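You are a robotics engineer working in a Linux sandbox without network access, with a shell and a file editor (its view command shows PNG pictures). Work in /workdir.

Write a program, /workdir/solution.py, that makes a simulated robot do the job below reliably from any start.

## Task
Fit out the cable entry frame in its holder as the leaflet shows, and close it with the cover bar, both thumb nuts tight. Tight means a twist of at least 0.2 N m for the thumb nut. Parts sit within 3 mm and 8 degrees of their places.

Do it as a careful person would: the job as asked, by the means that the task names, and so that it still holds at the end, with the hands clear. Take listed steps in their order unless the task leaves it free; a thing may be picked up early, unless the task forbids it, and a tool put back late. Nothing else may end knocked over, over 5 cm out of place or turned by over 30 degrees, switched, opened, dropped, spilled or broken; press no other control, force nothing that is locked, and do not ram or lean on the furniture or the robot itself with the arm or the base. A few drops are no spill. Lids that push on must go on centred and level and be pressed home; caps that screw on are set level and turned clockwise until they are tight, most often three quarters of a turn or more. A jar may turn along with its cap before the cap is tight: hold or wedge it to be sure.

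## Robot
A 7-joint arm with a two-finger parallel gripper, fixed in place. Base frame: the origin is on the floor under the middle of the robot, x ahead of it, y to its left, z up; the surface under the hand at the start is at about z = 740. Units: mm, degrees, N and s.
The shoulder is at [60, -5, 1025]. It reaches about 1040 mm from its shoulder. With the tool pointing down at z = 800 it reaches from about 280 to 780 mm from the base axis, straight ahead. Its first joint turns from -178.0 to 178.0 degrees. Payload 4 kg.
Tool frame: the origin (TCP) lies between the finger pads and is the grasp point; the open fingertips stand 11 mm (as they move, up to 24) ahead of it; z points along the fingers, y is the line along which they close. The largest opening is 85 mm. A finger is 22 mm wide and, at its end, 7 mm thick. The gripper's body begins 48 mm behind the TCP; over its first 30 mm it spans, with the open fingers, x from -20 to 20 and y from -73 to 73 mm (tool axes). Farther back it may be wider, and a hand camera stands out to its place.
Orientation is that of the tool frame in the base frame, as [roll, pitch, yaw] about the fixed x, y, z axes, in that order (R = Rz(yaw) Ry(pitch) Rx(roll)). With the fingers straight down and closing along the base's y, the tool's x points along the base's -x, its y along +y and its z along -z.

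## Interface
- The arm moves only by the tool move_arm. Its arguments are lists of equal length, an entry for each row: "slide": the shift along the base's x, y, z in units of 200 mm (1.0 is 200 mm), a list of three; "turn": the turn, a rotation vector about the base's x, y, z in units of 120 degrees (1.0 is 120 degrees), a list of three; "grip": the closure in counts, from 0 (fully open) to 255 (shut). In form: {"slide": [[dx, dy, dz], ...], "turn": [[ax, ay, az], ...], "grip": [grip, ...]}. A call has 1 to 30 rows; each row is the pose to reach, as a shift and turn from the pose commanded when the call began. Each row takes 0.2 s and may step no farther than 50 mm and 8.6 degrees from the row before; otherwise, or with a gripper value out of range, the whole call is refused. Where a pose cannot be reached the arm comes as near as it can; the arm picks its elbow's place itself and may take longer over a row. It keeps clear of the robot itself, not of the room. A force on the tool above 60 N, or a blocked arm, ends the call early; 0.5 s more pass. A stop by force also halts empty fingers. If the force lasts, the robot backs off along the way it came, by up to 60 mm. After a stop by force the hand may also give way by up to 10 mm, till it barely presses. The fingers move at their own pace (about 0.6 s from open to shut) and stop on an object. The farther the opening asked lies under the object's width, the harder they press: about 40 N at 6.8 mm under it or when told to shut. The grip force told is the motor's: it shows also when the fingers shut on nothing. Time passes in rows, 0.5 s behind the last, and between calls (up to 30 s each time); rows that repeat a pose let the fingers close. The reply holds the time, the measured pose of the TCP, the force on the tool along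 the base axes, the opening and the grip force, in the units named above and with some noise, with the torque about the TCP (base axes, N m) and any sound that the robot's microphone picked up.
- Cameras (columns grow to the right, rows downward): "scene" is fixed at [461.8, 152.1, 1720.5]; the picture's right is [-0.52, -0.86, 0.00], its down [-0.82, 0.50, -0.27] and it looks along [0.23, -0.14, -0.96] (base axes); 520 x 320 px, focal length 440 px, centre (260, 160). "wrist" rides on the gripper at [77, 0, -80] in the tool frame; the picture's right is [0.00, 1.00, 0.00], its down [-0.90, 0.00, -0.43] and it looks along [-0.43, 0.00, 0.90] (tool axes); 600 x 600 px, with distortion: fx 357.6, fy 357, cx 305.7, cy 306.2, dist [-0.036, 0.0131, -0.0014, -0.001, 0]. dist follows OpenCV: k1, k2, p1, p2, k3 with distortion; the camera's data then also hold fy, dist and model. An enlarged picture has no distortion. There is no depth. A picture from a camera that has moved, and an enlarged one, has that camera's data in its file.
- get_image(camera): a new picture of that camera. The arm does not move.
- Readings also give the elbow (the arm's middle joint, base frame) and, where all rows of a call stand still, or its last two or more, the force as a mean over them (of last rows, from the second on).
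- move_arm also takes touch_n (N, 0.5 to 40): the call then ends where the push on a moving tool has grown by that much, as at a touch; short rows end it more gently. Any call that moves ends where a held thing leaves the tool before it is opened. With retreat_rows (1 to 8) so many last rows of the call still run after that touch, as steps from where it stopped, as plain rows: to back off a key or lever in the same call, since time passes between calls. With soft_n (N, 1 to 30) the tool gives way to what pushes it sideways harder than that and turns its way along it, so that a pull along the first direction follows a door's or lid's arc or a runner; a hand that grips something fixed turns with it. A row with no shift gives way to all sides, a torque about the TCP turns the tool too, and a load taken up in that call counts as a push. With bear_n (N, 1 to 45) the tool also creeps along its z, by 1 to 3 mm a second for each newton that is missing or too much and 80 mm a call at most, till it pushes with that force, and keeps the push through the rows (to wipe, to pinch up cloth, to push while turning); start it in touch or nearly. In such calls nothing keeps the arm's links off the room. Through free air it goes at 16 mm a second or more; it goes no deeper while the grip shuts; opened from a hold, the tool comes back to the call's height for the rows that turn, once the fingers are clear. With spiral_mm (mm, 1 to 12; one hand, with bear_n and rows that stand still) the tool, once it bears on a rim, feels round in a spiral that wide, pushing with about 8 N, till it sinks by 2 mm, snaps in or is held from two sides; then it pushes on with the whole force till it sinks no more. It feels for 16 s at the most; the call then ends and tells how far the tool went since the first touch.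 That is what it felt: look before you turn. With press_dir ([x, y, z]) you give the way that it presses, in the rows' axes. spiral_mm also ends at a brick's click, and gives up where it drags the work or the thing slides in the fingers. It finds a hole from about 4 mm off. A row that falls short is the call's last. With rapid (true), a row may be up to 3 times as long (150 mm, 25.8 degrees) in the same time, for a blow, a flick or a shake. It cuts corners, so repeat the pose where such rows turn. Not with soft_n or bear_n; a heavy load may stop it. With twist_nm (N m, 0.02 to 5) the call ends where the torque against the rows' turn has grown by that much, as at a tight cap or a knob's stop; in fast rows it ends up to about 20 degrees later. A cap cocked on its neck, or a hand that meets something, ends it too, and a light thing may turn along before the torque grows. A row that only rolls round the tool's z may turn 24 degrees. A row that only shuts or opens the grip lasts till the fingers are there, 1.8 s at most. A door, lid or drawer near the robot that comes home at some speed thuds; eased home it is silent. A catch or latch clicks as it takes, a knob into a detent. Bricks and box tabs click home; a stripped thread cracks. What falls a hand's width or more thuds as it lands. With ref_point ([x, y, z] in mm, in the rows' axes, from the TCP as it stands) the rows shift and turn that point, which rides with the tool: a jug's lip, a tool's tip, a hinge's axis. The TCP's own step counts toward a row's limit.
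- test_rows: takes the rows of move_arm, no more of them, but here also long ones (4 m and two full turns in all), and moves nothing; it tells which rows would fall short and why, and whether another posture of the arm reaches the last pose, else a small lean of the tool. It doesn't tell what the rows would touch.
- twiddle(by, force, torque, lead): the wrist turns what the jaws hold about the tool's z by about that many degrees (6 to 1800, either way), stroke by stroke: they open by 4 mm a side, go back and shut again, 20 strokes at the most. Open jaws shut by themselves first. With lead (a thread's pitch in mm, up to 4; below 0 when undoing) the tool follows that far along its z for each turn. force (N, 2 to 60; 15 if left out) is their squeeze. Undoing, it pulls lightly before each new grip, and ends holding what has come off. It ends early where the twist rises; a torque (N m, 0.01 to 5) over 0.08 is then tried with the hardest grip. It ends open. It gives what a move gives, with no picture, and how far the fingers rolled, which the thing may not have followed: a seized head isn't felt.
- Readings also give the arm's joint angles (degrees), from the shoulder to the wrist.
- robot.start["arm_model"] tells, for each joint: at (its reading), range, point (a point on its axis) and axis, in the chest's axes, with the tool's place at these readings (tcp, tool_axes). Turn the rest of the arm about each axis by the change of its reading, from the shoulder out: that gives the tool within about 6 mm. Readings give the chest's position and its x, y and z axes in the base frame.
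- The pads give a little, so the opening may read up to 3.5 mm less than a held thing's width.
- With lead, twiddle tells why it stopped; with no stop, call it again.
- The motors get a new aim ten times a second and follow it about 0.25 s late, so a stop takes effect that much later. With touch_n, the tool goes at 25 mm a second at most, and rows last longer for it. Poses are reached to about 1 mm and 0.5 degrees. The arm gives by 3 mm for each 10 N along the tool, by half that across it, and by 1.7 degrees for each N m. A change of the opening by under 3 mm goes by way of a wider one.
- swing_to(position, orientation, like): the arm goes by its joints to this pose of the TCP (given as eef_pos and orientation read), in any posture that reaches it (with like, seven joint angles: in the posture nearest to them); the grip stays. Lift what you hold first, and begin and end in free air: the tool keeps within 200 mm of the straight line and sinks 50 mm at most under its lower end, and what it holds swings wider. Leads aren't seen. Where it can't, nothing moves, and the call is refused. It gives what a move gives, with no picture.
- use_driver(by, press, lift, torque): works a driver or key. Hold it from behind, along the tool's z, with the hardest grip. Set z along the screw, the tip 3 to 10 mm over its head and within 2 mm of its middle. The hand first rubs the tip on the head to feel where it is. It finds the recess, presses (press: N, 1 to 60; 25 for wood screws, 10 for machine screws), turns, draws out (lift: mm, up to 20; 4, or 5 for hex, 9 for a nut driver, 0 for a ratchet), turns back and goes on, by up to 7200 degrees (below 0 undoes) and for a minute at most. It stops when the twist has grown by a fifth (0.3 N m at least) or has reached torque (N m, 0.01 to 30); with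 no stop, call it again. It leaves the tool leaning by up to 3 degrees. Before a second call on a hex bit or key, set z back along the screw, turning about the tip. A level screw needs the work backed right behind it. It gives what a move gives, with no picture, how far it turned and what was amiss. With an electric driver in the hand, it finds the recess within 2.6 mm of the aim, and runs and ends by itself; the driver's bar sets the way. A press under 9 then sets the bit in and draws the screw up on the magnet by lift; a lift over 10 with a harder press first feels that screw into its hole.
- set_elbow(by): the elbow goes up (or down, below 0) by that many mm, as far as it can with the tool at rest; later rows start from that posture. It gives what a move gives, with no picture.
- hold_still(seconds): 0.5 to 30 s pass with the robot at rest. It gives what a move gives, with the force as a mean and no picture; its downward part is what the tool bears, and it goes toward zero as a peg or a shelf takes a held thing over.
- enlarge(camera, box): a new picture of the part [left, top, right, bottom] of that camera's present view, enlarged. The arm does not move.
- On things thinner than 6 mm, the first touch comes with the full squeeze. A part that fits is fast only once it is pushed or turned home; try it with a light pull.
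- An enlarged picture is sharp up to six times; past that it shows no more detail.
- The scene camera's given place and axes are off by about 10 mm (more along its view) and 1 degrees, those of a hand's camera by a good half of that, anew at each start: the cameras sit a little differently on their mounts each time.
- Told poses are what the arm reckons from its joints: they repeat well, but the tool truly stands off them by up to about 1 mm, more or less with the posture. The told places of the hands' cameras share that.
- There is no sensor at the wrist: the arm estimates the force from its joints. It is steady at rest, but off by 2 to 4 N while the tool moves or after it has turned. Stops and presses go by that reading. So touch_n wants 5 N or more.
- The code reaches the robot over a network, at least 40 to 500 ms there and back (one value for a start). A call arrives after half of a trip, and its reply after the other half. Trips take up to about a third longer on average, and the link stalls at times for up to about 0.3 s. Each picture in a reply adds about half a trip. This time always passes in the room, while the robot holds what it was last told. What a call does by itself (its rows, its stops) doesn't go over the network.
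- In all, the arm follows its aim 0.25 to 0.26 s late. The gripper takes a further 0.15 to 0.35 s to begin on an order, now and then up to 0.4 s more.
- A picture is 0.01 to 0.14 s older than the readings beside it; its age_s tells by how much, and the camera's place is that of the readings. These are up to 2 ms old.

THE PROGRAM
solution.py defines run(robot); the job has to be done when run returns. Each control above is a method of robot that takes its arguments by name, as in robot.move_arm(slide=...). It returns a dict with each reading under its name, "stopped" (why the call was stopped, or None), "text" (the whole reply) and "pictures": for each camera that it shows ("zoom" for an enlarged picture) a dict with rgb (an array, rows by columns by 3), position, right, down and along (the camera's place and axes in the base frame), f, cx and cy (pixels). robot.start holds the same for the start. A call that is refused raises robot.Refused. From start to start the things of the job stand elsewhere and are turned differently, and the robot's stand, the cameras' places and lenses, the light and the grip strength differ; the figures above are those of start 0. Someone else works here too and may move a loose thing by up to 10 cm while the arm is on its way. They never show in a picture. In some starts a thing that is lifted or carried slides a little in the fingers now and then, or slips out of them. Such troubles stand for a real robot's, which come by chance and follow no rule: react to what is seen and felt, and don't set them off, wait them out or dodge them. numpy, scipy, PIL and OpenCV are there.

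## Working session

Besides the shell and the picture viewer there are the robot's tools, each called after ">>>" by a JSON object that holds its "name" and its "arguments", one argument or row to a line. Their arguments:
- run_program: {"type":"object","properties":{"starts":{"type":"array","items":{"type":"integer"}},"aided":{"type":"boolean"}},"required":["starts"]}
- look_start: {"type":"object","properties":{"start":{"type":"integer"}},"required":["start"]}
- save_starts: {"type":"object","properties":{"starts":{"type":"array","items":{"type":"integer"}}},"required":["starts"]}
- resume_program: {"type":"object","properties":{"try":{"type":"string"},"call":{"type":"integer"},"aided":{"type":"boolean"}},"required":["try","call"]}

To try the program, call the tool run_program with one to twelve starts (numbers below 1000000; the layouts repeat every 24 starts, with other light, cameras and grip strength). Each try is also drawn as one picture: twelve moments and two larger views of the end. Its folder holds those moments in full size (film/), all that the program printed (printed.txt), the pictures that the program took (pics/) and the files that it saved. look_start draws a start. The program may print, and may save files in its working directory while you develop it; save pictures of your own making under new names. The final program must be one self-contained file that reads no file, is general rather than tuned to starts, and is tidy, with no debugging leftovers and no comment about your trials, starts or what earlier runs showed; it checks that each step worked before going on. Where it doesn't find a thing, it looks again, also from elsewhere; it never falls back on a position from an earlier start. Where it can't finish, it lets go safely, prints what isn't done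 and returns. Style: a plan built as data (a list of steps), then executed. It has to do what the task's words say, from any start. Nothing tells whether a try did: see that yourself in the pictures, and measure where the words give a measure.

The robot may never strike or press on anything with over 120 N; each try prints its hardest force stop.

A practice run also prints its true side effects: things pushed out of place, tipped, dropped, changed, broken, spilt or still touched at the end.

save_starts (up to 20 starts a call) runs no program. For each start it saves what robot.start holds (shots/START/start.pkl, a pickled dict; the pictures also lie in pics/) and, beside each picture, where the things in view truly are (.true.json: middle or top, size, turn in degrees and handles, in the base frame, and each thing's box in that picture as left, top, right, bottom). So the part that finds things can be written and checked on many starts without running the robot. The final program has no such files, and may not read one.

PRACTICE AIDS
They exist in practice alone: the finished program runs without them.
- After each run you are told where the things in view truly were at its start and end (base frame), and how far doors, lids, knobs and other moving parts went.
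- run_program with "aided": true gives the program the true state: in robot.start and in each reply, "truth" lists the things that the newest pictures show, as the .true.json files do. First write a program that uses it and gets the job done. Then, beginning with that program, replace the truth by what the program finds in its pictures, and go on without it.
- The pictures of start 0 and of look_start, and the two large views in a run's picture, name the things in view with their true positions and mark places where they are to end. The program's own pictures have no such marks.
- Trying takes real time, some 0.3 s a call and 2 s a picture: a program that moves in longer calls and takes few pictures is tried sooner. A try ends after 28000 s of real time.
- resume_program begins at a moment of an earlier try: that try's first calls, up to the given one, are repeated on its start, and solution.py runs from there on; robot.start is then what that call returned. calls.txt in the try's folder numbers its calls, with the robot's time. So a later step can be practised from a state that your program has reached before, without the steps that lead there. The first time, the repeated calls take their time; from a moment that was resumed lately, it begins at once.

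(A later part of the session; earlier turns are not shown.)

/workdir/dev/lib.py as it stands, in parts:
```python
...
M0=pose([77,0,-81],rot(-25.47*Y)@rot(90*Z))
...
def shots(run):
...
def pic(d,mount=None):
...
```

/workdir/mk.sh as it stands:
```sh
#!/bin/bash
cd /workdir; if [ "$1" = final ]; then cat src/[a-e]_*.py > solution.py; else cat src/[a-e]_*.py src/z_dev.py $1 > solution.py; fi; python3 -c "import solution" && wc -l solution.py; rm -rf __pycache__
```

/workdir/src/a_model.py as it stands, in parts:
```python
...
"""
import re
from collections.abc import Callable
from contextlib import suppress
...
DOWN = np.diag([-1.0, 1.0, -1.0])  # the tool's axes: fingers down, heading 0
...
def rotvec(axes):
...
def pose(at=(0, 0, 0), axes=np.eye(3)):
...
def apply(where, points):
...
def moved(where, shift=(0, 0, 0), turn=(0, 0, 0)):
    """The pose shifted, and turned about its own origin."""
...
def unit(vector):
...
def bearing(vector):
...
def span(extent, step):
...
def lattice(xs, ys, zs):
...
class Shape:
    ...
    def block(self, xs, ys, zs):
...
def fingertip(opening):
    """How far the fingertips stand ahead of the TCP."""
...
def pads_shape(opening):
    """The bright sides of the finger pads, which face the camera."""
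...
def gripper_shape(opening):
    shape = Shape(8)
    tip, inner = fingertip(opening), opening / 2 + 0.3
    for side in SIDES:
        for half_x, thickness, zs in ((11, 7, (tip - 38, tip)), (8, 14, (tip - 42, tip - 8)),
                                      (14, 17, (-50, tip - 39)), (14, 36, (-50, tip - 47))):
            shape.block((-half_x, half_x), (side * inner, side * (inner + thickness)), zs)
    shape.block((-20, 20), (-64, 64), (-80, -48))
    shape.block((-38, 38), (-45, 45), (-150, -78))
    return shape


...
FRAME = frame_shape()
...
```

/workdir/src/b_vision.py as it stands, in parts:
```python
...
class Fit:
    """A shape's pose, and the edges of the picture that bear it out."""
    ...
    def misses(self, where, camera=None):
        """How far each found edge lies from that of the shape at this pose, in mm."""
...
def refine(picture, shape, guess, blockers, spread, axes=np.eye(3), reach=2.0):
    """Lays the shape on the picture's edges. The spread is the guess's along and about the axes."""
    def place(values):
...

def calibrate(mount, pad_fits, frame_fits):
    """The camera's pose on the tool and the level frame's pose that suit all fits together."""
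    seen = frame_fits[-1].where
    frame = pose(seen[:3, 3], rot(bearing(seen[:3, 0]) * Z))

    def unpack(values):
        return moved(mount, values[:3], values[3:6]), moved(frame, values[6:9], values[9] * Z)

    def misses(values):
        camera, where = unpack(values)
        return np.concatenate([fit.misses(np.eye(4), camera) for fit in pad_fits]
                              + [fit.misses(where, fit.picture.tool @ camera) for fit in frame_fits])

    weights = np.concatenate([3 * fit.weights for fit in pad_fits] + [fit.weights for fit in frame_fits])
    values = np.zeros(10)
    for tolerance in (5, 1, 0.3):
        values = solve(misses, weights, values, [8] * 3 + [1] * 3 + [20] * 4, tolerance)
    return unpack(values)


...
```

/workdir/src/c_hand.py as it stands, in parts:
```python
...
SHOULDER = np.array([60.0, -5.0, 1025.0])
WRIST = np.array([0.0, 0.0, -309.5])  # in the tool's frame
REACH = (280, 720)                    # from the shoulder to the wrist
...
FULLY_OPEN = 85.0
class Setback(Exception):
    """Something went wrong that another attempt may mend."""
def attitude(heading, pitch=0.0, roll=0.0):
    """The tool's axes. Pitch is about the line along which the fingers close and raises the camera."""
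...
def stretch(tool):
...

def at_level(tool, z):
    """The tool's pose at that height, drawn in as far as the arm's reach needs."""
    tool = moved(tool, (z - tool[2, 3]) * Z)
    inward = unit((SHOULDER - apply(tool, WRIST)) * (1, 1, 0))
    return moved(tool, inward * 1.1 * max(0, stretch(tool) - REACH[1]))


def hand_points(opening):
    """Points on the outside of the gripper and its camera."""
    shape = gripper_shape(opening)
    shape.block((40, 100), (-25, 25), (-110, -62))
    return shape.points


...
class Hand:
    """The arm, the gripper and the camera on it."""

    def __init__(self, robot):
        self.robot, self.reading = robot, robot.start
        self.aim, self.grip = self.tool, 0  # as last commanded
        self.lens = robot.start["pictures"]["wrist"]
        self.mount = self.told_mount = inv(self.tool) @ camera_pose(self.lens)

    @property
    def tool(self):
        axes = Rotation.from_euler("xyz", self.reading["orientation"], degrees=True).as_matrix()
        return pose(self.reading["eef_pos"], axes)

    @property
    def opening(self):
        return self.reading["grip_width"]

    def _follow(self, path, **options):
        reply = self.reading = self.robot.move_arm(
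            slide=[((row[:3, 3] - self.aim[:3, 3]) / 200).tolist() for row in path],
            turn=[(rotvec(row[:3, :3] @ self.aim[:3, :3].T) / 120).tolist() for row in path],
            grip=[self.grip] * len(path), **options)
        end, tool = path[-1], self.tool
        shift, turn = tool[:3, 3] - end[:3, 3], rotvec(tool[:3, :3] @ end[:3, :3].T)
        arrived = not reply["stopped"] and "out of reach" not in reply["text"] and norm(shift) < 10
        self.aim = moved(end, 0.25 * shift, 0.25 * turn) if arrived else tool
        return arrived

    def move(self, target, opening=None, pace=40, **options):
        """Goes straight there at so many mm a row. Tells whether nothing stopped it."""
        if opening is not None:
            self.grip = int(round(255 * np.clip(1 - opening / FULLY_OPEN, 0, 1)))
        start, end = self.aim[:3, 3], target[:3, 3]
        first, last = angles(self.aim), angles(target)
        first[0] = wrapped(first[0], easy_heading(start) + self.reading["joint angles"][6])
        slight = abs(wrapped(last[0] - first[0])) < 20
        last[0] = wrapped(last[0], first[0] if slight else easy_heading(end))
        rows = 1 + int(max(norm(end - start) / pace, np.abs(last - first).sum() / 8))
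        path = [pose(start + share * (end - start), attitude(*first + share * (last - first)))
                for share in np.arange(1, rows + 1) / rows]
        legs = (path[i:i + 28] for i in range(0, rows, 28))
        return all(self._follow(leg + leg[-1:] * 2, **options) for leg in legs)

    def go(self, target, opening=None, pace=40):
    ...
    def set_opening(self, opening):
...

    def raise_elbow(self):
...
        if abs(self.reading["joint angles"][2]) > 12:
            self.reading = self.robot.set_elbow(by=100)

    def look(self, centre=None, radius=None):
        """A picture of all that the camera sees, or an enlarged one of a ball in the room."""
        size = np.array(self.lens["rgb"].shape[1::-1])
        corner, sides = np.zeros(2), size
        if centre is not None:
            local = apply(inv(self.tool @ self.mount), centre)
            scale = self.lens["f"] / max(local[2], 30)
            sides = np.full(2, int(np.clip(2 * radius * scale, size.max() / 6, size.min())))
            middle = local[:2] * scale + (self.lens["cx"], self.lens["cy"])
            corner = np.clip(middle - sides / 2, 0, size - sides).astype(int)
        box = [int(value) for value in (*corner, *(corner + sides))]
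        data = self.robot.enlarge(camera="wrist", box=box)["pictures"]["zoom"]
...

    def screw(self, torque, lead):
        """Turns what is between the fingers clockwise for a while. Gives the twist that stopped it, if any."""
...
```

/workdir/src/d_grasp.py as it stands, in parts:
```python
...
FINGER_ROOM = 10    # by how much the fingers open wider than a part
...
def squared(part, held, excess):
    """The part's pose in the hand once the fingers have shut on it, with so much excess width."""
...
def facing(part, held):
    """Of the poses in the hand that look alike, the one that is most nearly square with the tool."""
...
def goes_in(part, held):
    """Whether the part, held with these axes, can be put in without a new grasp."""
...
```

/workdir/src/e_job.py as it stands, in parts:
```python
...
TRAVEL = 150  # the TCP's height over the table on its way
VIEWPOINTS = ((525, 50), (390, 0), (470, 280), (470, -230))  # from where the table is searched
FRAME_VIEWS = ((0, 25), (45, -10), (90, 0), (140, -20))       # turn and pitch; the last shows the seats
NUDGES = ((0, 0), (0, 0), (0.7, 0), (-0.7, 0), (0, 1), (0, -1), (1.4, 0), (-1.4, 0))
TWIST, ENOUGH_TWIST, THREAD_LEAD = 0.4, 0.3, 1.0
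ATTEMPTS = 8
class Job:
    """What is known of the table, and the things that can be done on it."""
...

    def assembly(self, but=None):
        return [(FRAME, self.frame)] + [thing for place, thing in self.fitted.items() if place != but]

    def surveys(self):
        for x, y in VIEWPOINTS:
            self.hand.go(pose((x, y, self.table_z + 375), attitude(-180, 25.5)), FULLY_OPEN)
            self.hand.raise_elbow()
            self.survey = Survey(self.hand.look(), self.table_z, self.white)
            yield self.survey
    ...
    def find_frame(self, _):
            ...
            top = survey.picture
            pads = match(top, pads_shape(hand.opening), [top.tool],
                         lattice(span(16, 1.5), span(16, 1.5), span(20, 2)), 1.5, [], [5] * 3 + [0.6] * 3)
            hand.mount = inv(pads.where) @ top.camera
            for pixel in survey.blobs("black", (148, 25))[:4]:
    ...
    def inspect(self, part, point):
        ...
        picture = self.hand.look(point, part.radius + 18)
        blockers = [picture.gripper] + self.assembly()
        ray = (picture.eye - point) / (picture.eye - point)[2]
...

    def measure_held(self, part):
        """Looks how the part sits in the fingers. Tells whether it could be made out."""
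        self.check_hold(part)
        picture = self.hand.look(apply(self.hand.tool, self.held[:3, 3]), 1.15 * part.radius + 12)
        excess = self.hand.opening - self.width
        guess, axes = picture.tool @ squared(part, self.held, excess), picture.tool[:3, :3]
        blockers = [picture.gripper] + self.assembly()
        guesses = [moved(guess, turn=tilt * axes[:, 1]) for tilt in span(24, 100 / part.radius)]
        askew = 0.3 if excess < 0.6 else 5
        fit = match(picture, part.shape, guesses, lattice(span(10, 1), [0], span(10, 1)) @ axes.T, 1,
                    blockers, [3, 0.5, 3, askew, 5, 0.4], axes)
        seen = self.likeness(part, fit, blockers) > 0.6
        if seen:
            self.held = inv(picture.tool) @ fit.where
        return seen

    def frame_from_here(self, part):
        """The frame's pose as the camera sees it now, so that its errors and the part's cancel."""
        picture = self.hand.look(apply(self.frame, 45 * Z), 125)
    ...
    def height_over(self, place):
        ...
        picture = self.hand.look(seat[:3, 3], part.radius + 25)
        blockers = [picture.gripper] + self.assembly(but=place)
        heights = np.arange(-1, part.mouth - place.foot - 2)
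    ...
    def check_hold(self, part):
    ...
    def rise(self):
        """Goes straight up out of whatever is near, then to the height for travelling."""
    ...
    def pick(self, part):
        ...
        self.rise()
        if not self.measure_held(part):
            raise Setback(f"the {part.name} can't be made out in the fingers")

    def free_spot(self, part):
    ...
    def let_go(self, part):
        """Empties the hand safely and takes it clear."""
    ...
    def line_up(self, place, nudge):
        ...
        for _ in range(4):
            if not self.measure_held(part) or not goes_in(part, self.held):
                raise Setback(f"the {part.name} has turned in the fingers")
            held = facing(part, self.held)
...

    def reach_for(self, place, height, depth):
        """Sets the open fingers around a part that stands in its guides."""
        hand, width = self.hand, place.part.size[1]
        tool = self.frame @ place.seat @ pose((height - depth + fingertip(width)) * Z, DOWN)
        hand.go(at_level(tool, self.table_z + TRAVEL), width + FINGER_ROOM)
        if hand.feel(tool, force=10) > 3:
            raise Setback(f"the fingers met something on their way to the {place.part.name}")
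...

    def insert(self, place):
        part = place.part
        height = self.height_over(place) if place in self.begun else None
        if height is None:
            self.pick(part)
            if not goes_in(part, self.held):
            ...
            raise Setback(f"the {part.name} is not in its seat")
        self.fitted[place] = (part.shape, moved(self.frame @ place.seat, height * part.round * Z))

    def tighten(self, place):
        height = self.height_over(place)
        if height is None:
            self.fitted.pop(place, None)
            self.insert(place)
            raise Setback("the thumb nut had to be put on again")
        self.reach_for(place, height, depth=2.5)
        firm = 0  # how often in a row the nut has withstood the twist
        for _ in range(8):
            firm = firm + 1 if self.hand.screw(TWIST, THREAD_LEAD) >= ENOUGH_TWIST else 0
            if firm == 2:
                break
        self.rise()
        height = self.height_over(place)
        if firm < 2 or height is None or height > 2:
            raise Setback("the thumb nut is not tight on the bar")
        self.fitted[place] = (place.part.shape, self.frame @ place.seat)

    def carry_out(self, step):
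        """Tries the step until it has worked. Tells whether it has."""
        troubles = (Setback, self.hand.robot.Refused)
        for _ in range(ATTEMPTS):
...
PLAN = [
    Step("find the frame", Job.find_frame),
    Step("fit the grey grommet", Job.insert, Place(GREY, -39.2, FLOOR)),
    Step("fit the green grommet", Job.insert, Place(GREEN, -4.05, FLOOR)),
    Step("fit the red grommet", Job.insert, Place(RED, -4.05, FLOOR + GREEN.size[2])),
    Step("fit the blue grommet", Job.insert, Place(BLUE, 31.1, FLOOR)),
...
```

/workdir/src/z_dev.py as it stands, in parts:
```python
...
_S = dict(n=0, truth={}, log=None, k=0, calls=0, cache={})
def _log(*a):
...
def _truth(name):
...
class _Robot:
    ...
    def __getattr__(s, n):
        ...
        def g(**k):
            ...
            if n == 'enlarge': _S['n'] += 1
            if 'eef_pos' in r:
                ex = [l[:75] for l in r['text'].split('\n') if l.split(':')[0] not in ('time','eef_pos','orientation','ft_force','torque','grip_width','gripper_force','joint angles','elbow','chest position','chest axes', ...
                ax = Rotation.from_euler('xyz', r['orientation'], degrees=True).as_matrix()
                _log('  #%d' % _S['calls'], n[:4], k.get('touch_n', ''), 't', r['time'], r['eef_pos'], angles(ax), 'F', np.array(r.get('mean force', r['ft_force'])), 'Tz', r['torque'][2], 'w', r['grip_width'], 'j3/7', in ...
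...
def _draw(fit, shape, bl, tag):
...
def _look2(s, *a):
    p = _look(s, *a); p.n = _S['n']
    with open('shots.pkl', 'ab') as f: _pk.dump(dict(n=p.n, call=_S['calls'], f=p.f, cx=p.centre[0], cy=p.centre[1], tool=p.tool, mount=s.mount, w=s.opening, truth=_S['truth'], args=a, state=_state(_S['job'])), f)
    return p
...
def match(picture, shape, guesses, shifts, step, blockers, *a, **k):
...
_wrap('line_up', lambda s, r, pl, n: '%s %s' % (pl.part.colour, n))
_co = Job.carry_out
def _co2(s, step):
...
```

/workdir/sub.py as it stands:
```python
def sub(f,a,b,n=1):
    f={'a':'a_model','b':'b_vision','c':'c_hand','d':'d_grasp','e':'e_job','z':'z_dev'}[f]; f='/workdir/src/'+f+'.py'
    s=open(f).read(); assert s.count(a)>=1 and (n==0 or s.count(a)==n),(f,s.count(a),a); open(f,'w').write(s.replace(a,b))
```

```bash
cd /workdir && python3 - <<'E'
from sub import sub
sub('a',"import re\n","")
sub('a',"(-64, 64), (-80, -48))","(-64, 64), (-80, -61))")
sub('c',"""    shape.block((40, 100), (-25, 25), (-110, -62))
""","""    shape.block((-20, 20), (-64, 64), (-80, -48))
    shape.block((40, 100), (-25, 25), (-110, -62))
""")
sub('c','''def at_level(tool, z):
    """The tool's pose at that height, drawn in as far as the arm's reach needs."""
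    tool = moved(tool, (z - tool[2, 3]) * Z)
    inward = unit((SHOULDER - apply(tool, WRIST)) * (1, 1, 0))
    return moved(tool, inward * 1.1 * max(0, stretch(tool) - REACH[1]))
''','''def drawn_in(tool):
    """The tool's pose, drawn towards the shoulder if the arm would be stretched too far."""
    inward = unit((SHOULDER - apply(tool, WRIST)) * (1, 1, 0))
    return moved(tool, inward * 1.1 * max(0, stretch(tool) - REACH[1] - 4))


def at_level(tool, z):
    return drawn_in(moved(tool, (z - tool[2, 3]) * Z))
''')
sub('c',"path = [pose(start + share * (end - start), attitude(*first + share * (last - first)))","path = [drawn_in(pose(start + share * (end - start), attitude(*first + share * (last - first))))")
s=open('src/c_hand.py').read()
i=s.index("    def screw(")
s=s[:i]+'''    def spin(self, degrees, torque, lead):
        """Spins what is between the fingers clockwise. Gives how far, and whether it came to a stop."""
        self.reading = self.robot.twiddle(by=degrees, torque=torque, lead=lead)
        self.aim = self.tool
        return self.reading["fingers rolled"], bool(self.reading["stopped"])

    def wring(self):
        """Turns clockwise with the hardest grip for one stroke. Gives the twist that was withstood."""
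        opening, twists = self.opening, []
        self.set_opening(0)
        for _ in range(16):
            self._follow([moved(self.aim, turn=-7 * Z)])
            twists.append(self.reading["torque"][2])
        self.set_opening(opening)
        return np.mean(twists[4:])
'''
open('src/c_hand.py','w').write(s)
sub('c','''    def raise_elbow(self):
        """Undoes the sideways drift of the elbow that comes with turning the hand."""
        if abs(self.reading["joint angles"][2]) > 12:
            self.reading = self.robot.set_elbow(by=100)
''','''    def raise_elbow(self):
        """Undoes the sideways drift of the elbow that comes with turning the hand."""
        if not self.elbow_up:
            self.reading = self.robot.set_elbow(by=100)

    def go_aloft(self, target):
        """Goes to a pose in free air and ends there with the elbow up."""
        arrived = self.move(target, FULLY_OPEN)
        self.raise_elbow()
        if not (arrived and self.elbow_up):
            orientation = Rotation.from_matrix(target[:3, :3]).as_euler("xyz", degrees=True)
            self.reading = self.robot.swing_to(position=target[:3, 3].tolist(), orientation=orientation.tolist(),
                                               like=[float(bearing(target[:3, 3])), 20, 0, 70, 0, 75, 0])
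            self.aim = self.tool
            self.go(target)
''')
sub('c','''    def _follow(''','''    @property
    def elbow_up(self):
        return abs(self.reading["joint angles"][2]) < 20

    def _follow(''')
sub('e',"""            self.hand.go(pose((x, y, self.table_z + 375), attitude(-180, 25.5)), FULLY_OPEN)
            self.hand.raise_elbow()
""","""            self.hand.go_aloft(pose((x, y, self.table_z + 380), attitude(-180, 16)))
""")
sub('e',"((525, 50), (390, 0), (470, 280), (470, -230))","((585, 50), (430, 0), (520, 290), (520, -240))")
sub('e',"""            pads = match(top, pads_shape(hand.opening), [top.tool],
                         lattice(span(16, 1.5), span(16, 1.5), span(20, 2)), 1.5, [], [5] * 3 + [0.6] * 3)
""","""            pads = find_pads(top, hand.opening)
            if pads.support < 0.8:
                continue
""")
sub('b',"def calibrate(",'''def find_pads(picture, opening):
    """Where the tool seems to be from a camera that may sit askew on its mount."""
    axes, fit = picture.camera[:3, :3], Fit(picture, picture.tool)
    for extent, step in ((21, 1.5), (2, 1)):
        guesses = [moved(fit.where, turn=turn * axes[:, 2]) for turn in span(1.5, 1.5)]
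        shifts = lattice(span(extent, step), span(extent, step), span(1.7 * extent, 2 * step)) @ axes.T
        fit = match(picture, pads_shape(opening), guesses, shifts, step, [], [5] * 3 + [0.6] * 3, keep=6)
    return fit


def calibrate(''')
s=open('src/e_job.py').read()
i=s.index("    def measure_held("); j=s.index("    def frame_from_here")
s=s[:i]+'''    def measure_held(self, part):
        """Looks how the part sits in the fingers."""
        self.check_hold(part)
        picture = self.hand.look(apply(self.hand.tool, self.held[:3, 3]), 1.15 * part.radius + 12)
        excess = self.hand.opening - self.width
        guess, axes = picture.tool @ squared(part, self.held, excess), picture.tool[:3, :3]
        blockers = [picture.gripper] + self.assembly()
        spread = [3, 0.3, 3, 0.1 if excess < 0.6 else 5, 5, 0.3]
        kept = refine(picture, part.shape, guess, blockers, spread, axes, reach=1)
        guesses = [moved(guess, turn=tilt * axes[:, 1]) for tilt in span(24, 100 / part.radius)]
        slid = match(picture, part.shape, guesses, lattice(span(10, 1), [0], span(10, 1)) @ axes.T, 1,
                     blockers, spread, axes, keep=5)
        fit = slid if slid.support > kept.support + 0.03 else kept
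        if fit.support < 0.55:
            raise Setback(f"the {part.name} can't be made out in the fingers")
        self.held = inv(picture.tool) @ fit.where

'''+s[j:]
i=s.index("    def tighten("); j=s.index("    def carry_out")
s=s[:i]+'''    def tighten(self, place):
        hand, height = self.hand, self.insert(place)
        self.reach_for(place, height, NUT_GRIP)
        while height > 0.1:
            hand.raise_elbow()
            rolled, stopped = hand.spin(min(900, 360 * height / THREAD_LEAD), 1.25 * TIGHT, THREAD_LEAD)
            height -= THREAD_LEAD * max(rolled, 90) / 360
            hand.go(self.around(place, height, NUT_GRIP))
            if stopped:
                break
        firm = 0  # how many strokes in a row the nut has withstood
        for _ in range(6):
            hand.go(self.around(place, height, NUT_GRIP))
            firm = firm + 1 if hand.wring() >= TIGHT else 0
            if firm == 2:
                break
        self.rise()
        if self.insert(place) > 2 or firm < 2:
            raise Setback("the thumb nut is not tight on the bar")

'''+s[j:]
open('src/e_job.py','w').write(s)
sub('e',"TWIST, ENOUGH_TWIST, THREAD_LEAD = 0.4, 0.3, 1.0","TIGHT, THREAD_LEAD = 0.2, 1.0\nNUT_GRIP = 3.5  # how far the fingertips reach past a nut's middle as they turn it")
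sub('e',"""        if not self.measure_held(part):
            raise Setback(f"the {part.name} can't be made out in the fingers")
""","""        self.measure_held(part)
""")
sub('e',"""            if not self.measure_held(part) or not goes_in(part, self.held):
""","""            self.measure_held(part)
            if not goes_in(part, self.held):
""")
sub('e',"""            self.measure_held(part)
            foot =""","""            self.check_hold(part)
            if part.caught < 10:  # a slide in the fingers could pass for that much
                self.measure_held(part)
            foot =""")
sub('e','''    def reach_for(self, place, height, depth):
        """Sets the open fingers around a part that stands in its guides."""
        hand, width = self.hand, place.part.size[1]
        tool = self.frame @ place.seat @ pose((height - depth + fingertip(width)) * Z, DOWN)
        hand.go(at_level(tool, self.table_z + TRAVEL), width + FINGER_ROOM)
''','''    def around(self, place, height, depth):
        """The tool's pose with the fingers so deep around a part that stands so high in its guides."""
        return self.frame @ place.seat @ pose((height - depth + fingertip(place.part.size[1])) * Z, DOWN)

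    def reach_for(self, place, height, depth):
        hand, tool = self.hand, self.around(place, height, depth)
        hand.go(at_level(tool, self.table_z + TRAVEL), place.part.size[1] + FINGER_ROOM)
''')
sub('e',"""    def insert(self, place):
        part = place.part
""","""    def insert(self, place):
        \"\"\"Sees to it that the part is in. Gives how far over its seat it stands.\"\"\"
        part = place.part
        self.fitted.pop(place, None)
""")
sub('e',"height * part.round * Z))\n","height * part.round * Z))\n        return height\n")
sub('e',"""    def assembly(self, but=None):
        return [(FRAME, self.frame)] + [thing for place, thing in self.fitted.items() if place != but]
""","""    def assembly(self):
        return [(FRAME, self.frame), *self.fitted.values()]
""")
sub('e',"self.assembly(but=place)","self.assembly()")
sub('z',"_co = Job.carry_out","""_mh = Job.measure_held
def _mh2(s, part):
    _mh(s, part); p = _S['pic']; bl = [p.gripper] + s.assembly(); w = p.tool @ s.held
    fit = refine(p, part.shape, w, bl, [1e-3] * 6, reach=.5); h = facing(part, s.held)
    _log('FIT f%03d p%d' % (_draw(fit, part.shape, bl, 'held_' + part.colour), p.n), 'held', part.colour, 'sup %.2f lik %.2f' % (fit.support, fit.support), w[:3, 3], 'held', h[:3, 3], rotvec(h[:3, :3] @ DOWN), _truth(part.name))
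Job.measure_held = _mh2
_wr = Hand.wring
def _wr2(s):
    r = _wr(s); _log('WRING %.2f grip %.0f' % (r, _S.get('gf', 0))); return r
Hand.wring = _wr2
_co = Job.carry_out""")
sub('z',"p.n = _S['n']\n","p.n = _S['n']; _S['pic'] = p\n")
sub('z',"            if 'eef_pos' in r:\n","            if 'eef_pos' in r:\n                _S['gf'] = max(_S.get('gf', 0), r['gripper_force'])\n")
E
./mk.sh; cat > dev/t2.py <<'E'
exec(open('lib.py').read())
import os
for run in sorted(glob.glob('/workdir/runs/016_*'))+sorted(glob.glob('/workdir/runs/011_*')):
    S=shots(os.path.basename(run));p=pic(S[1]);t=time.time();f=find_pads(p,S[1]['w']);M=inv(f.where)@p.camera
    print(run[-7:],round(f.support,2),M[:3,3],rotvec(M[:3,:3]@M0[:3,:3].T),'final',S[10]['mount'][:3,3],rotvec(S[10]['mount'][:3,:3]@M0[:3,:3].T),round(time.time()-t,1))
E
cd dev; python3 t2.py
```

```text
1311 solution.py
_start1 0.99 [ 79.79  -6.09 -95.15] [ 0.47 -0.05 -0.04] final [ 77.42  -5.3  -95.08] [0.08 0.33 1.5 ] 1.6
start10 1.0 [ 80.45  -1.17 -83.5 ] [-0.12 -0.08 -0.48] final [ 80.81  -1.33 -83.17] [-0.14 -0.37 -0.55] 1.4
start11 1.0 [ 68.96  -3.81 -77.46] [-0.35  0.31 -0.04] final [ 69.29  -3.75 -77.27] [-0.35  0.03 -0.01] 1.3
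start12 1.0 [ 80.57  -0.34 -87.87] [ 0.24  0.39 -0.82] final [ 81.16  -0.25 -87.39] [ 0.24 -0.06 -0.77] 1.4
_start2 0.99 [ 72.36   1.19 -81.23] [0.68 0.06 0.21] final [ 72.61   1.24 -81.03] [ 0.71 -0.15  0.21] 1.4
_start3 1.0 [ 72.63   1.43 -71.02] [ 0.05  0.39 -0.29] final [ 72.82   1.37 -70.9 ] [ 0.03  0.21 -0.31] 1.3
_start4 1.0 [ 71.69   3.34 -73.38] [0.12 0.28 0.06] final [ 72.     3.33 -72.96] [ 0.15 -0.03  0.04] 1.4
_start5 1.0 [ 80.37   0.49 -77.85] [ 0.34  0.19 -0.09] final [ 80.64   0.41 -77.62] [ 0.31 -0.05 -0.11] 1.3
_start6 1.0 [ 79.31  -4.06 -78.89] [-0.25  0.36  0.4 ] final [ 79.79  -3.82 -78.43] [-0.14 -0.04  0.46] 1.4
_start7 0.98 [ 75.92  -2.31 -68.84] [-0.39  0.12 -0.29] final [ 76.04  -2.41 -68.73] [-0.42 -0.   -0.33] 1.3
_start8 0.99 [ 79.45  -1.98 -90.57] [0.08 0.84 0.01] final [ 80.02  -2.15 -90.05] [ 0.01  0.41 -0.03] 1.3
_start9 1.0 [ 79.57   5.16 -88.82] [-0.4   0.35 -0.5 ] final [ 79.79   5.06 -88.65] [-0.44  0.18 -0.53] 1.3
_start0 1.0 [ 78.74  -2.15 -76.11] [-0.48  0.04  0.78] final [ 78.93  -2.47 -75.89] [-0.55 -0.14  0.64] 1.3
start25 1.0 [ 70.01   0.7  -74.02] [0.1  0.65 0.1 ] final [ 70.29   0.57 -73.8 ] [0.08 0.39 0.03] 1.4
```

```bash
cd /workdir && python3 - <<'E'
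from sub import sub
sub('e',"""        hand.mount, self.frame = calibrate(hand.mount, [pads], fits)
        self.table_z = self.frame[2, 3]
""","""        mount, frame = calibrate(hand.mount, [pads], fits)
        if any(np.median(np.abs(fit.misses(frame, fit.picture.tool @ mount))) > 0.8 for fit in fits):
            return False
        hand.mount, self.frame, self.table_z = mount, frame, frame[2, 3]
""")
E
cat > dev/state.py <<'E'
# usage: state.py run stepindex -> writes dev/st.py, prints the call to resume from
exec(open('/workdir/dev/lib.py').read())
S=shots(sys.argv[1]);k=int(sys.argv[2])
d=[d for d in S.values() if d['state']['step']==k][0] if k<12 else [d for d in S.values() if d['call']>=k][0]
st=d['state']
open('/workdir/dev/st.py','w').write(f'''

def _restored(robot):
    job=Job(_Robot(robot)); _S['job']=job
    job.hand.mount=np.array({d['mount'].tolist()}); job.frame=np.array({st['frame'].tolist()}); job.white=np.array({st['white'].tolist()}); job.table_z={float(st['table_z'])}
    for i,w in {({i:w.tolist() for i,w in st['fitted'].items()})}.items(): job.fitted[PLAN[i].place]=(PLAN[i].place.part.shape,np.array(w)); job.begun.add(PLAN[i].place)
    return job
''')
print('resume at',d['call']-1,'step',st['step'])
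E
python3 dev/state.py 016_start5 6; cat > dev/x2.py <<'E'

def run(robot):
    job=_restored(robot); h=job.hand; rng=np.random.default_rng(1)
    def tr(): return [(t['centre'],t['tilt']) for t in robot.get_image(camera='scene')['truth'] if t['name']=='thumb nut']
    todo=[(40,20),(40,20),(80,20),(80,20),(120,20),(120,20),(120,40),(120,40)]
    for _ in range(16):
        if not todo: break
        try:
            job.pick(NUT)
            if not goes_in(NUT,job.held): raise Setback('regrasp')
            ht,pace=todo.pop(0); z=740+ht+26
            h.go(pose((560,-100,890),attitude(-100))); h.go(pose((560,-100,z),attitude(-100,rng.uniform(-6,6))))
            h.move(pose((560,150,z),h.aim[:3,:3]),40,pace); h.robot.hold_still(seconds=3); job.held=None; job.rise()
            h.go(pose((450,300,1000),attitude(-100)))
            print('drop',ht,pace,tr())
        except Setback as e:
            print(e); job.let_go(NUT)
E
cat dev/st.py dev/x2.py > dev/x.py; ./mk.sh dev/x.py
```

```text
resume at 154 step 6
1337 solution.py
```

```bash
cd /workdir && ls && wc -l src/* && cat mk.sh && cat src/a_model.py
```

```text
base.py
dev
dy.py
mk.sh
mont.py
pics
rep.py
runs
shots
solution.py
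src
start0
sub.py
survey.py
tw.py
  304 src/a_model.py
  268 src/b_vision.py
  165 src/c_hand.py
  101 src/d_grasp.py
  384 src/e_job.py
   91 src/z_dev.py
 1313 total
#!/bin/bash
cd /workdir; if [ "$1" = final ]; then cat src/[a-e]_*.py > solution.py; else cat src/[a-e]_*.py src/z_dev.py $1 > solution.py; fi; python3 -c "import solution" && wc -l solution.py; rm -rf __pycache__
"""Fits out a cable entry frame: four grommets, the cover bar and two thumb nuts.

Things are found by their colour in the hand camera and measured by laying their
edges over enlarged pictures. Each part is measured again in the fingers before
it goes in, and in its seat afterwards. Units: mm, degrees, N and N m.
"""
from collections.abc import Callable
from contextlib import suppress
from dataclasses import dataclass
from functools import cached_property
from itertools import product

import cv2
import numpy as np
from numpy.linalg import inv, norm
from scipy.spatial.transform import Rotation


# ---------------------------------------------------------------- geometry

X, Y, Z = np.eye(3)
DOWN = np.diag([-1.0, 1.0, -1.0])  # the tool's axes: fingers down, heading 0
SIDES = (-1, 1)


def rot(vector):
    return Rotation.from_rotvec(vector, degrees=True).as_matrix()


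def rotvec(axes):
    return Rotation.from_matrix(axes).as_rotvec(degrees=True)


def pose(at=(0, 0, 0), axes=np.eye(3)):
    result = np.eye(4)
    result[:3, :3], result[:3, 3] = axes, at
    return result


def apply(where, points):
    return np.asarray(points, float) @ where[:3, :3].T + where[:3, 3]


def moved(where, shift=(0, 0, 0), turn=(0, 0, 0)):
    """The pose shifted, and turned about its own origin."""
    return pose(where[:3, 3] + shift, rot(turn) @ where[:3, :3])


def unit(vector):
    return vector / np.maximum(norm(vector, axis=-1, keepdims=True), 1e-9)


def angle(a, b):
    return np.degrees(np.arccos(np.clip(unit(a) @ unit(b), -1, 1)))


def turn_onto(a, b):
    return unit(np.cross(a, b)) * angle(a, b)


def bearing(vector):
    return np.degrees(np.arctan2(vector[1], vector[0]))


def wrapped(degrees, about=0.0, period=360.0):
    return about + (degrees - about + period / 2) % period - period / 2


def span(extent, step):
    count = int(extent / step)
    return np.arange(-count, count + 1) * float(step)


def lattice(xs, ys, zs):
    return np.array(list(product(xs, ys, zs)), float)


# ---------------------------------------------------------------- shapes

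class Shape:
    """Points along a thing's edges, and the solids that may hide such points."""

    def __init__(self, spacing):
        self.spacing = spacing
        self.points, self.tangents = np.empty((0, 3)), np.empty((0, 3))
        self.weights = np.empty(0)
        self.boxes, self.drums = [], []

    def _add(self, points, tangents, weight):
        self.points = np.vstack([self.points, points])
        self.tangents = np.vstack([self.tangents, np.broadcast_to(tangents, points.shape)])
        self.weights = np.r_[self.weights, np.broadcast_to(weight, len(points))]

    def line(self, start, end, weight=1.0):
        along = np.subtract(end, start, dtype=float)
        count = max(1, int(norm(along) / self.spacing))
        shares = np.arange(1, count + 1)[:, None] / (count + 1)
        self._add(start + shares * along, unit(along), weight)

    def loop(self, corners, weight=1.0):
        for start, end in zip(corners, corners[1:] + corners[:1]):
            self.line(start, end, weight)

    def rectangle(self, xs, ys, z, weight=1.0):
        self.loop([(xs[i], ys[j], z) for i, j in ((0, 0), (1, 0), (1, 1), (0, 1))], weight)

    def ring(self, centre, radius, plane=(X, Y), weight=1.0):
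        count = max(10, int(2 * np.pi * radius / self.spacing))
        a = np.linspace(0, 2 * np.pi, count, endpoint=False)[:, None]
        u, v = plane
        self._add(centre + radius * (np.cos(a) * u + np.sin(a) * v),
                  np.cos(a) * v - np.sin(a) * u, weight)

    def solid(self, xs, ys, zs):
        self.boxes.append(np.sort(np.array([xs, ys, zs], float)).T)

    def block(self, xs, ys, zs):
        self.solid(xs, ys, zs)
        for z in zs:
            self.rectangle(xs, ys, z)
        for x, y in product(xs, ys):
            self.line((x, y, zs[0]), (x, y, zs[1]))

    def drum(self, x, radius, zs):
        self.drums.append((x, radius, *zs))

    @cached_property
    def hulls(self):
        """All solids as boxes."""
        return self.boxes + [np.array([(x - r, -r, low), (x + r, r, high)])
                             for x, r, low, high in self.drums]

    @cached_property
    def filling(self):
        """Points well inside the first solid."""
        low, high = self.hulls[0]
        shares = np.linspace(0.2, 0.8, 6)
        return low + lattice(shares, shares, shares) * (high - low)

    def hides(self, points, eye, slack=0.12):
        """Which points lie behind this shape, seen from the eye."""
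        rays = eye - points
        rays[np.abs(rays) < 1e-9] = 1e-9
        hidden = np.zeros(len(points), bool)
        for low, high in self.boxes:
            a, b = (low + slack - points) / rays, (high - slack - points) / rays
            hidden |= np.minimum(a, b).max(1).clip(min=0) < np.maximum(a, b).min(1).clip(max=1)
        for x, radius, low, high in self.drums:
            a, b = ((z - points[:, 2]) / rays[:, 2] for z in (low + slack, high - slack))
            enter, leave = np.minimum(a, b).clip(min=0), np.maximum(a, b).clip(max=1)
            flat, way = points[:, :2] - (x, 0), rays[:, :2]
            nearest = (-(flat * way).sum(1) / (way * way).sum(1)).clip(enter, leave)
            hidden |= (enter < leave) & (norm(flat + nearest[:, None] * way, axis=1) < radius - slack)
        return hidden

    def outline(self, eye):
        """The edges that show from the eye: points, tangents and weights."""
        edges = Shape(self.spacing)
        edges._add(self.points, self.tangents, self.weights)
        for (x, radius, low, high), side in product(self.drums, SIDES):
            flat = eye[:2] - (x, 0)
            a = np.arctan2(flat[1], flat[0]) + side * np.arccos(radius / max(norm(flat), radius))
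            foot = np.array([x + radius * np.cos(a), radius * np.sin(a), low])
            edges.line(foot, foot + (high - low) * Z)
        keep = ~self.hides(edges.points, eye)
        return edges.points[keep], edges.tangents[keep], edges.weights[keep]

    def distance(self, points):
        """How far the nearest of the points is from the solids; below 0 inside."""
        return min(np.maximum(low - points, points - high).max(1).min() for low, high in self.hulls)


# The frame's origin is on the table under its middle; x points away from the post marked A.
FLOOR, RIM, STUD_TOP, STUD_X = 23.9, 65.9, 92.3, 66.15
BAR_HEIGHT, NUT_HEIGHT = 10.8, 15.0


def frame_shape():
    shape = Shape(2.5)
    for half_x, half_y, top in ((99.6, 39.35, 6.5), (81.55, 19.75, 19.4)):  # the holder
        shape.solid((-half_x, half_x), (-half_y, half_y), (0, top))
        shape.rectangle((-half_x, half_x), (-half_y, half_y), top, weight=0.15)
    shape.rectangle((-32.15, 32.15), (-35.6, -24.5), 8.3)  # its label
    for i, j in product(SIDES, SIDES):  # its screws
        shape.ring((90.4 * i, 30.1 * j, 8.6), 4.2, weight=0.5)
    faces = (-9.8, 9.8)
    shape.solid((-74, 74), faces, (8, FLOOR))
    for y in faces:
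        shape.line((-62, y, FLOOR), (53.4, y, FLOOR), weight=0.5)
    for xs in ((-74, -62), (53.4, 74)):  # the posts
        shape.solid(xs, faces, (8, RIM))
        shape.rectangle(xs, faces, RIM)
        for x, y in product(xs, faces):
            shape.line((x, y, FLOOR), (x, y, RIM))
    for xs in ((-63, -58.35), (-20.15, -12.6), (4.45, 12), (50.1, 54.4)):  # the tongues
        shape.solid(xs, (-6.6, 6.6), (8, RIM))
        for x, y in product(xs, (-6.6, 6.6)):
            shape.line((x, y, FLOOR), (x, y, RIM - 5))
    for side in SIDES:  # the studs
        shape.drum(side * STUD_X, 3, (RIM, STUD_TOP - 2))
        shape.ring((side * STUD_X, 0, STUD_TOP), 2, weight=0.5)
    return shape


def grommet_shape(size, holes=()):
    """A block with rounded edges and two flanges down either side; holes are (x, z, radius)."""
    shape = Shape(size / 35)
    half, body = size / 2, size / 2 - 2.5
    shape.solid((-body, body), (-9.55, 9.55), (0.45 - half, half - 0.45))
    for i, j in product(SIDES, SIDES):
        z = j * (half - 0.45)
        shape.line((i * body, -6.5, z), (i * body, 6.5, z), weight=0.4)
        shape.line((1 - body, i * 9.55, z), (body - 1, i * 9.55, z), weight=0.4)
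        shape.solid((i * (body - 0.5), i * half), (j * 6.85, j * 10.05), (-half, half))
        profile = [(6.85, half - 1.6), (8, half), (10.05, half)]
        profile += [(y, -z) for y, z in reversed(profile)]
        shape.loop([(i * half, j * y, z) for y, z in profile])
        for y, z in profile[1:5]:
            shape.line((i * body, j * y, z), (i * half, j * y, z))
    for (x, z, radius), side in product(holes, SIDES):
        shape.ring((x, side * 9.9, z), radius, plane=(X, Z))
    return shape


def bar_shape():
    shape = Shape(1.5)
    shape.block((-74, 74), (-9.93, 9.93), (-BAR_HEIGHT / 2, BAR_HEIGHT / 2))
    for i, j in product(SIDES, SIDES):
        shape.ring((i * STUD_X, 0, j * BAR_HEIGHT / 2), 3.65, weight=2)
    return shape


def nut_shape():
    shape = Shape(0.6)
    for radius, zs in ((13.15, (-1.5, 7.5)), (7, (-7.5, -1.5))):  # head and collar
        shape.drum(0, radius, zs)
        for z in zs:
            shape.ring((0, 0, z), radius)
    for side in SIDES:
        shape.ring((0, 0, side * 7.5), 3.3, weight=2)
    return shape


def fingertip(opening):
    """How far the fingertips stand ahead of the TCP."""
    return np.sqrt(57.15 ** 2 - (opening / 2 - 5.6) ** 2) - 32.65


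def pads_shape(opening):
    """The bright sides of the finger pads, which face the camera."""
    shape = Shape(0.8)
    front, back = fingertip(opening) - 3.1, fingertip(opening) - 37.65
    for side in SIDES:
        inner, outer = side * (opening / 2 + 1.8), side * (opening / 2 + 6.92)
        shape.loop([(11, inner, front), (11, outer, front), (11, outer, back), (11, inner, back)])
    return shape


def gripper_shape(opening):
    shape = Shape(8)
    tip, inner = fingertip(opening), opening / 2 + 0.3
    for side in SIDES:
        for half_x, thickness, zs in ((11, 7, (tip - 38, tip)), (8, 14, (tip - 42, tip - 8)),
                                      (14, 17, (-50, tip - 39)), (14, 36, (-50, tip - 47))):
            shape.block((-half_x, half_x), (side * inner, side * (inner + thickness)), zs)
    shape.block((-20, 20), (-64, 64), (-80, -61))
    shape.block((-38, 38), (-45, 45), (-150, -78))
    return shape


@dataclass(frozen=True, eq=False)
class Part:
    """A kind of loose part. Its origin is its middle; it goes in with its z up."""
    name: str
    colour: str
    shape: Shape
    size: tuple
    grip_depth: float  # how far the fingertips reach past its middle
    mouth: float       # the height at which its guides begin
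    caught: float      # how far it must be down its guides before it is let go
    proud: float = 2   # how far over its seat it may stand once it is let go
    room_below: float = 0  # for the fingertips, where it lies on a rest
    round: bool = False

    @property
    def radius(self):
        return norm(self.shape.points, axis=1).max()

    @property
    def rests(self):
        """The ways in which it can lie on a level surface."""
        turns = (0 * X, 90 * X, 180 * X if self.round else 90 * Y)
        return [rot(turn) for turn in turns if np.abs(rot(turn)[2]) @ self.size < 60]


FRAME = frame_shape()
GREY = Part("large grey grommet", "grey", grommet_shape(42, [(0, 0, 8)]), (42, 20, 42), 11, RIM, 25)
BLUE = Part("large blue grommet", "blue",
            grommet_shape(42, [(8.5 * i, 8.5 * j, 4) for i, j in product(SIDES, SIDES)]),
            (42, 20, 42), 11, RIM, 25)
GREEN = Part("small green grommet", "green", grommet_shape(21, [(0, 0, 4.5)]), (21, 20, 21), 7, RIM, 25)
RED = Part("small red grommet", "red", grommet_shape(21), (21, 20, 21), 7, RIM, 12)
BAR = Part("cover bar", "black", bar_shape(), (148, 20, BAR_HEIGHT), 8, STUD_TOP, 15, room_below=7)
NUT = Part("thumb nut", "brass", nut_shape(), (26, 26, NUT_HEIGHT), 5.5, STUD_TOP, 5, proud=11, round=True)
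```

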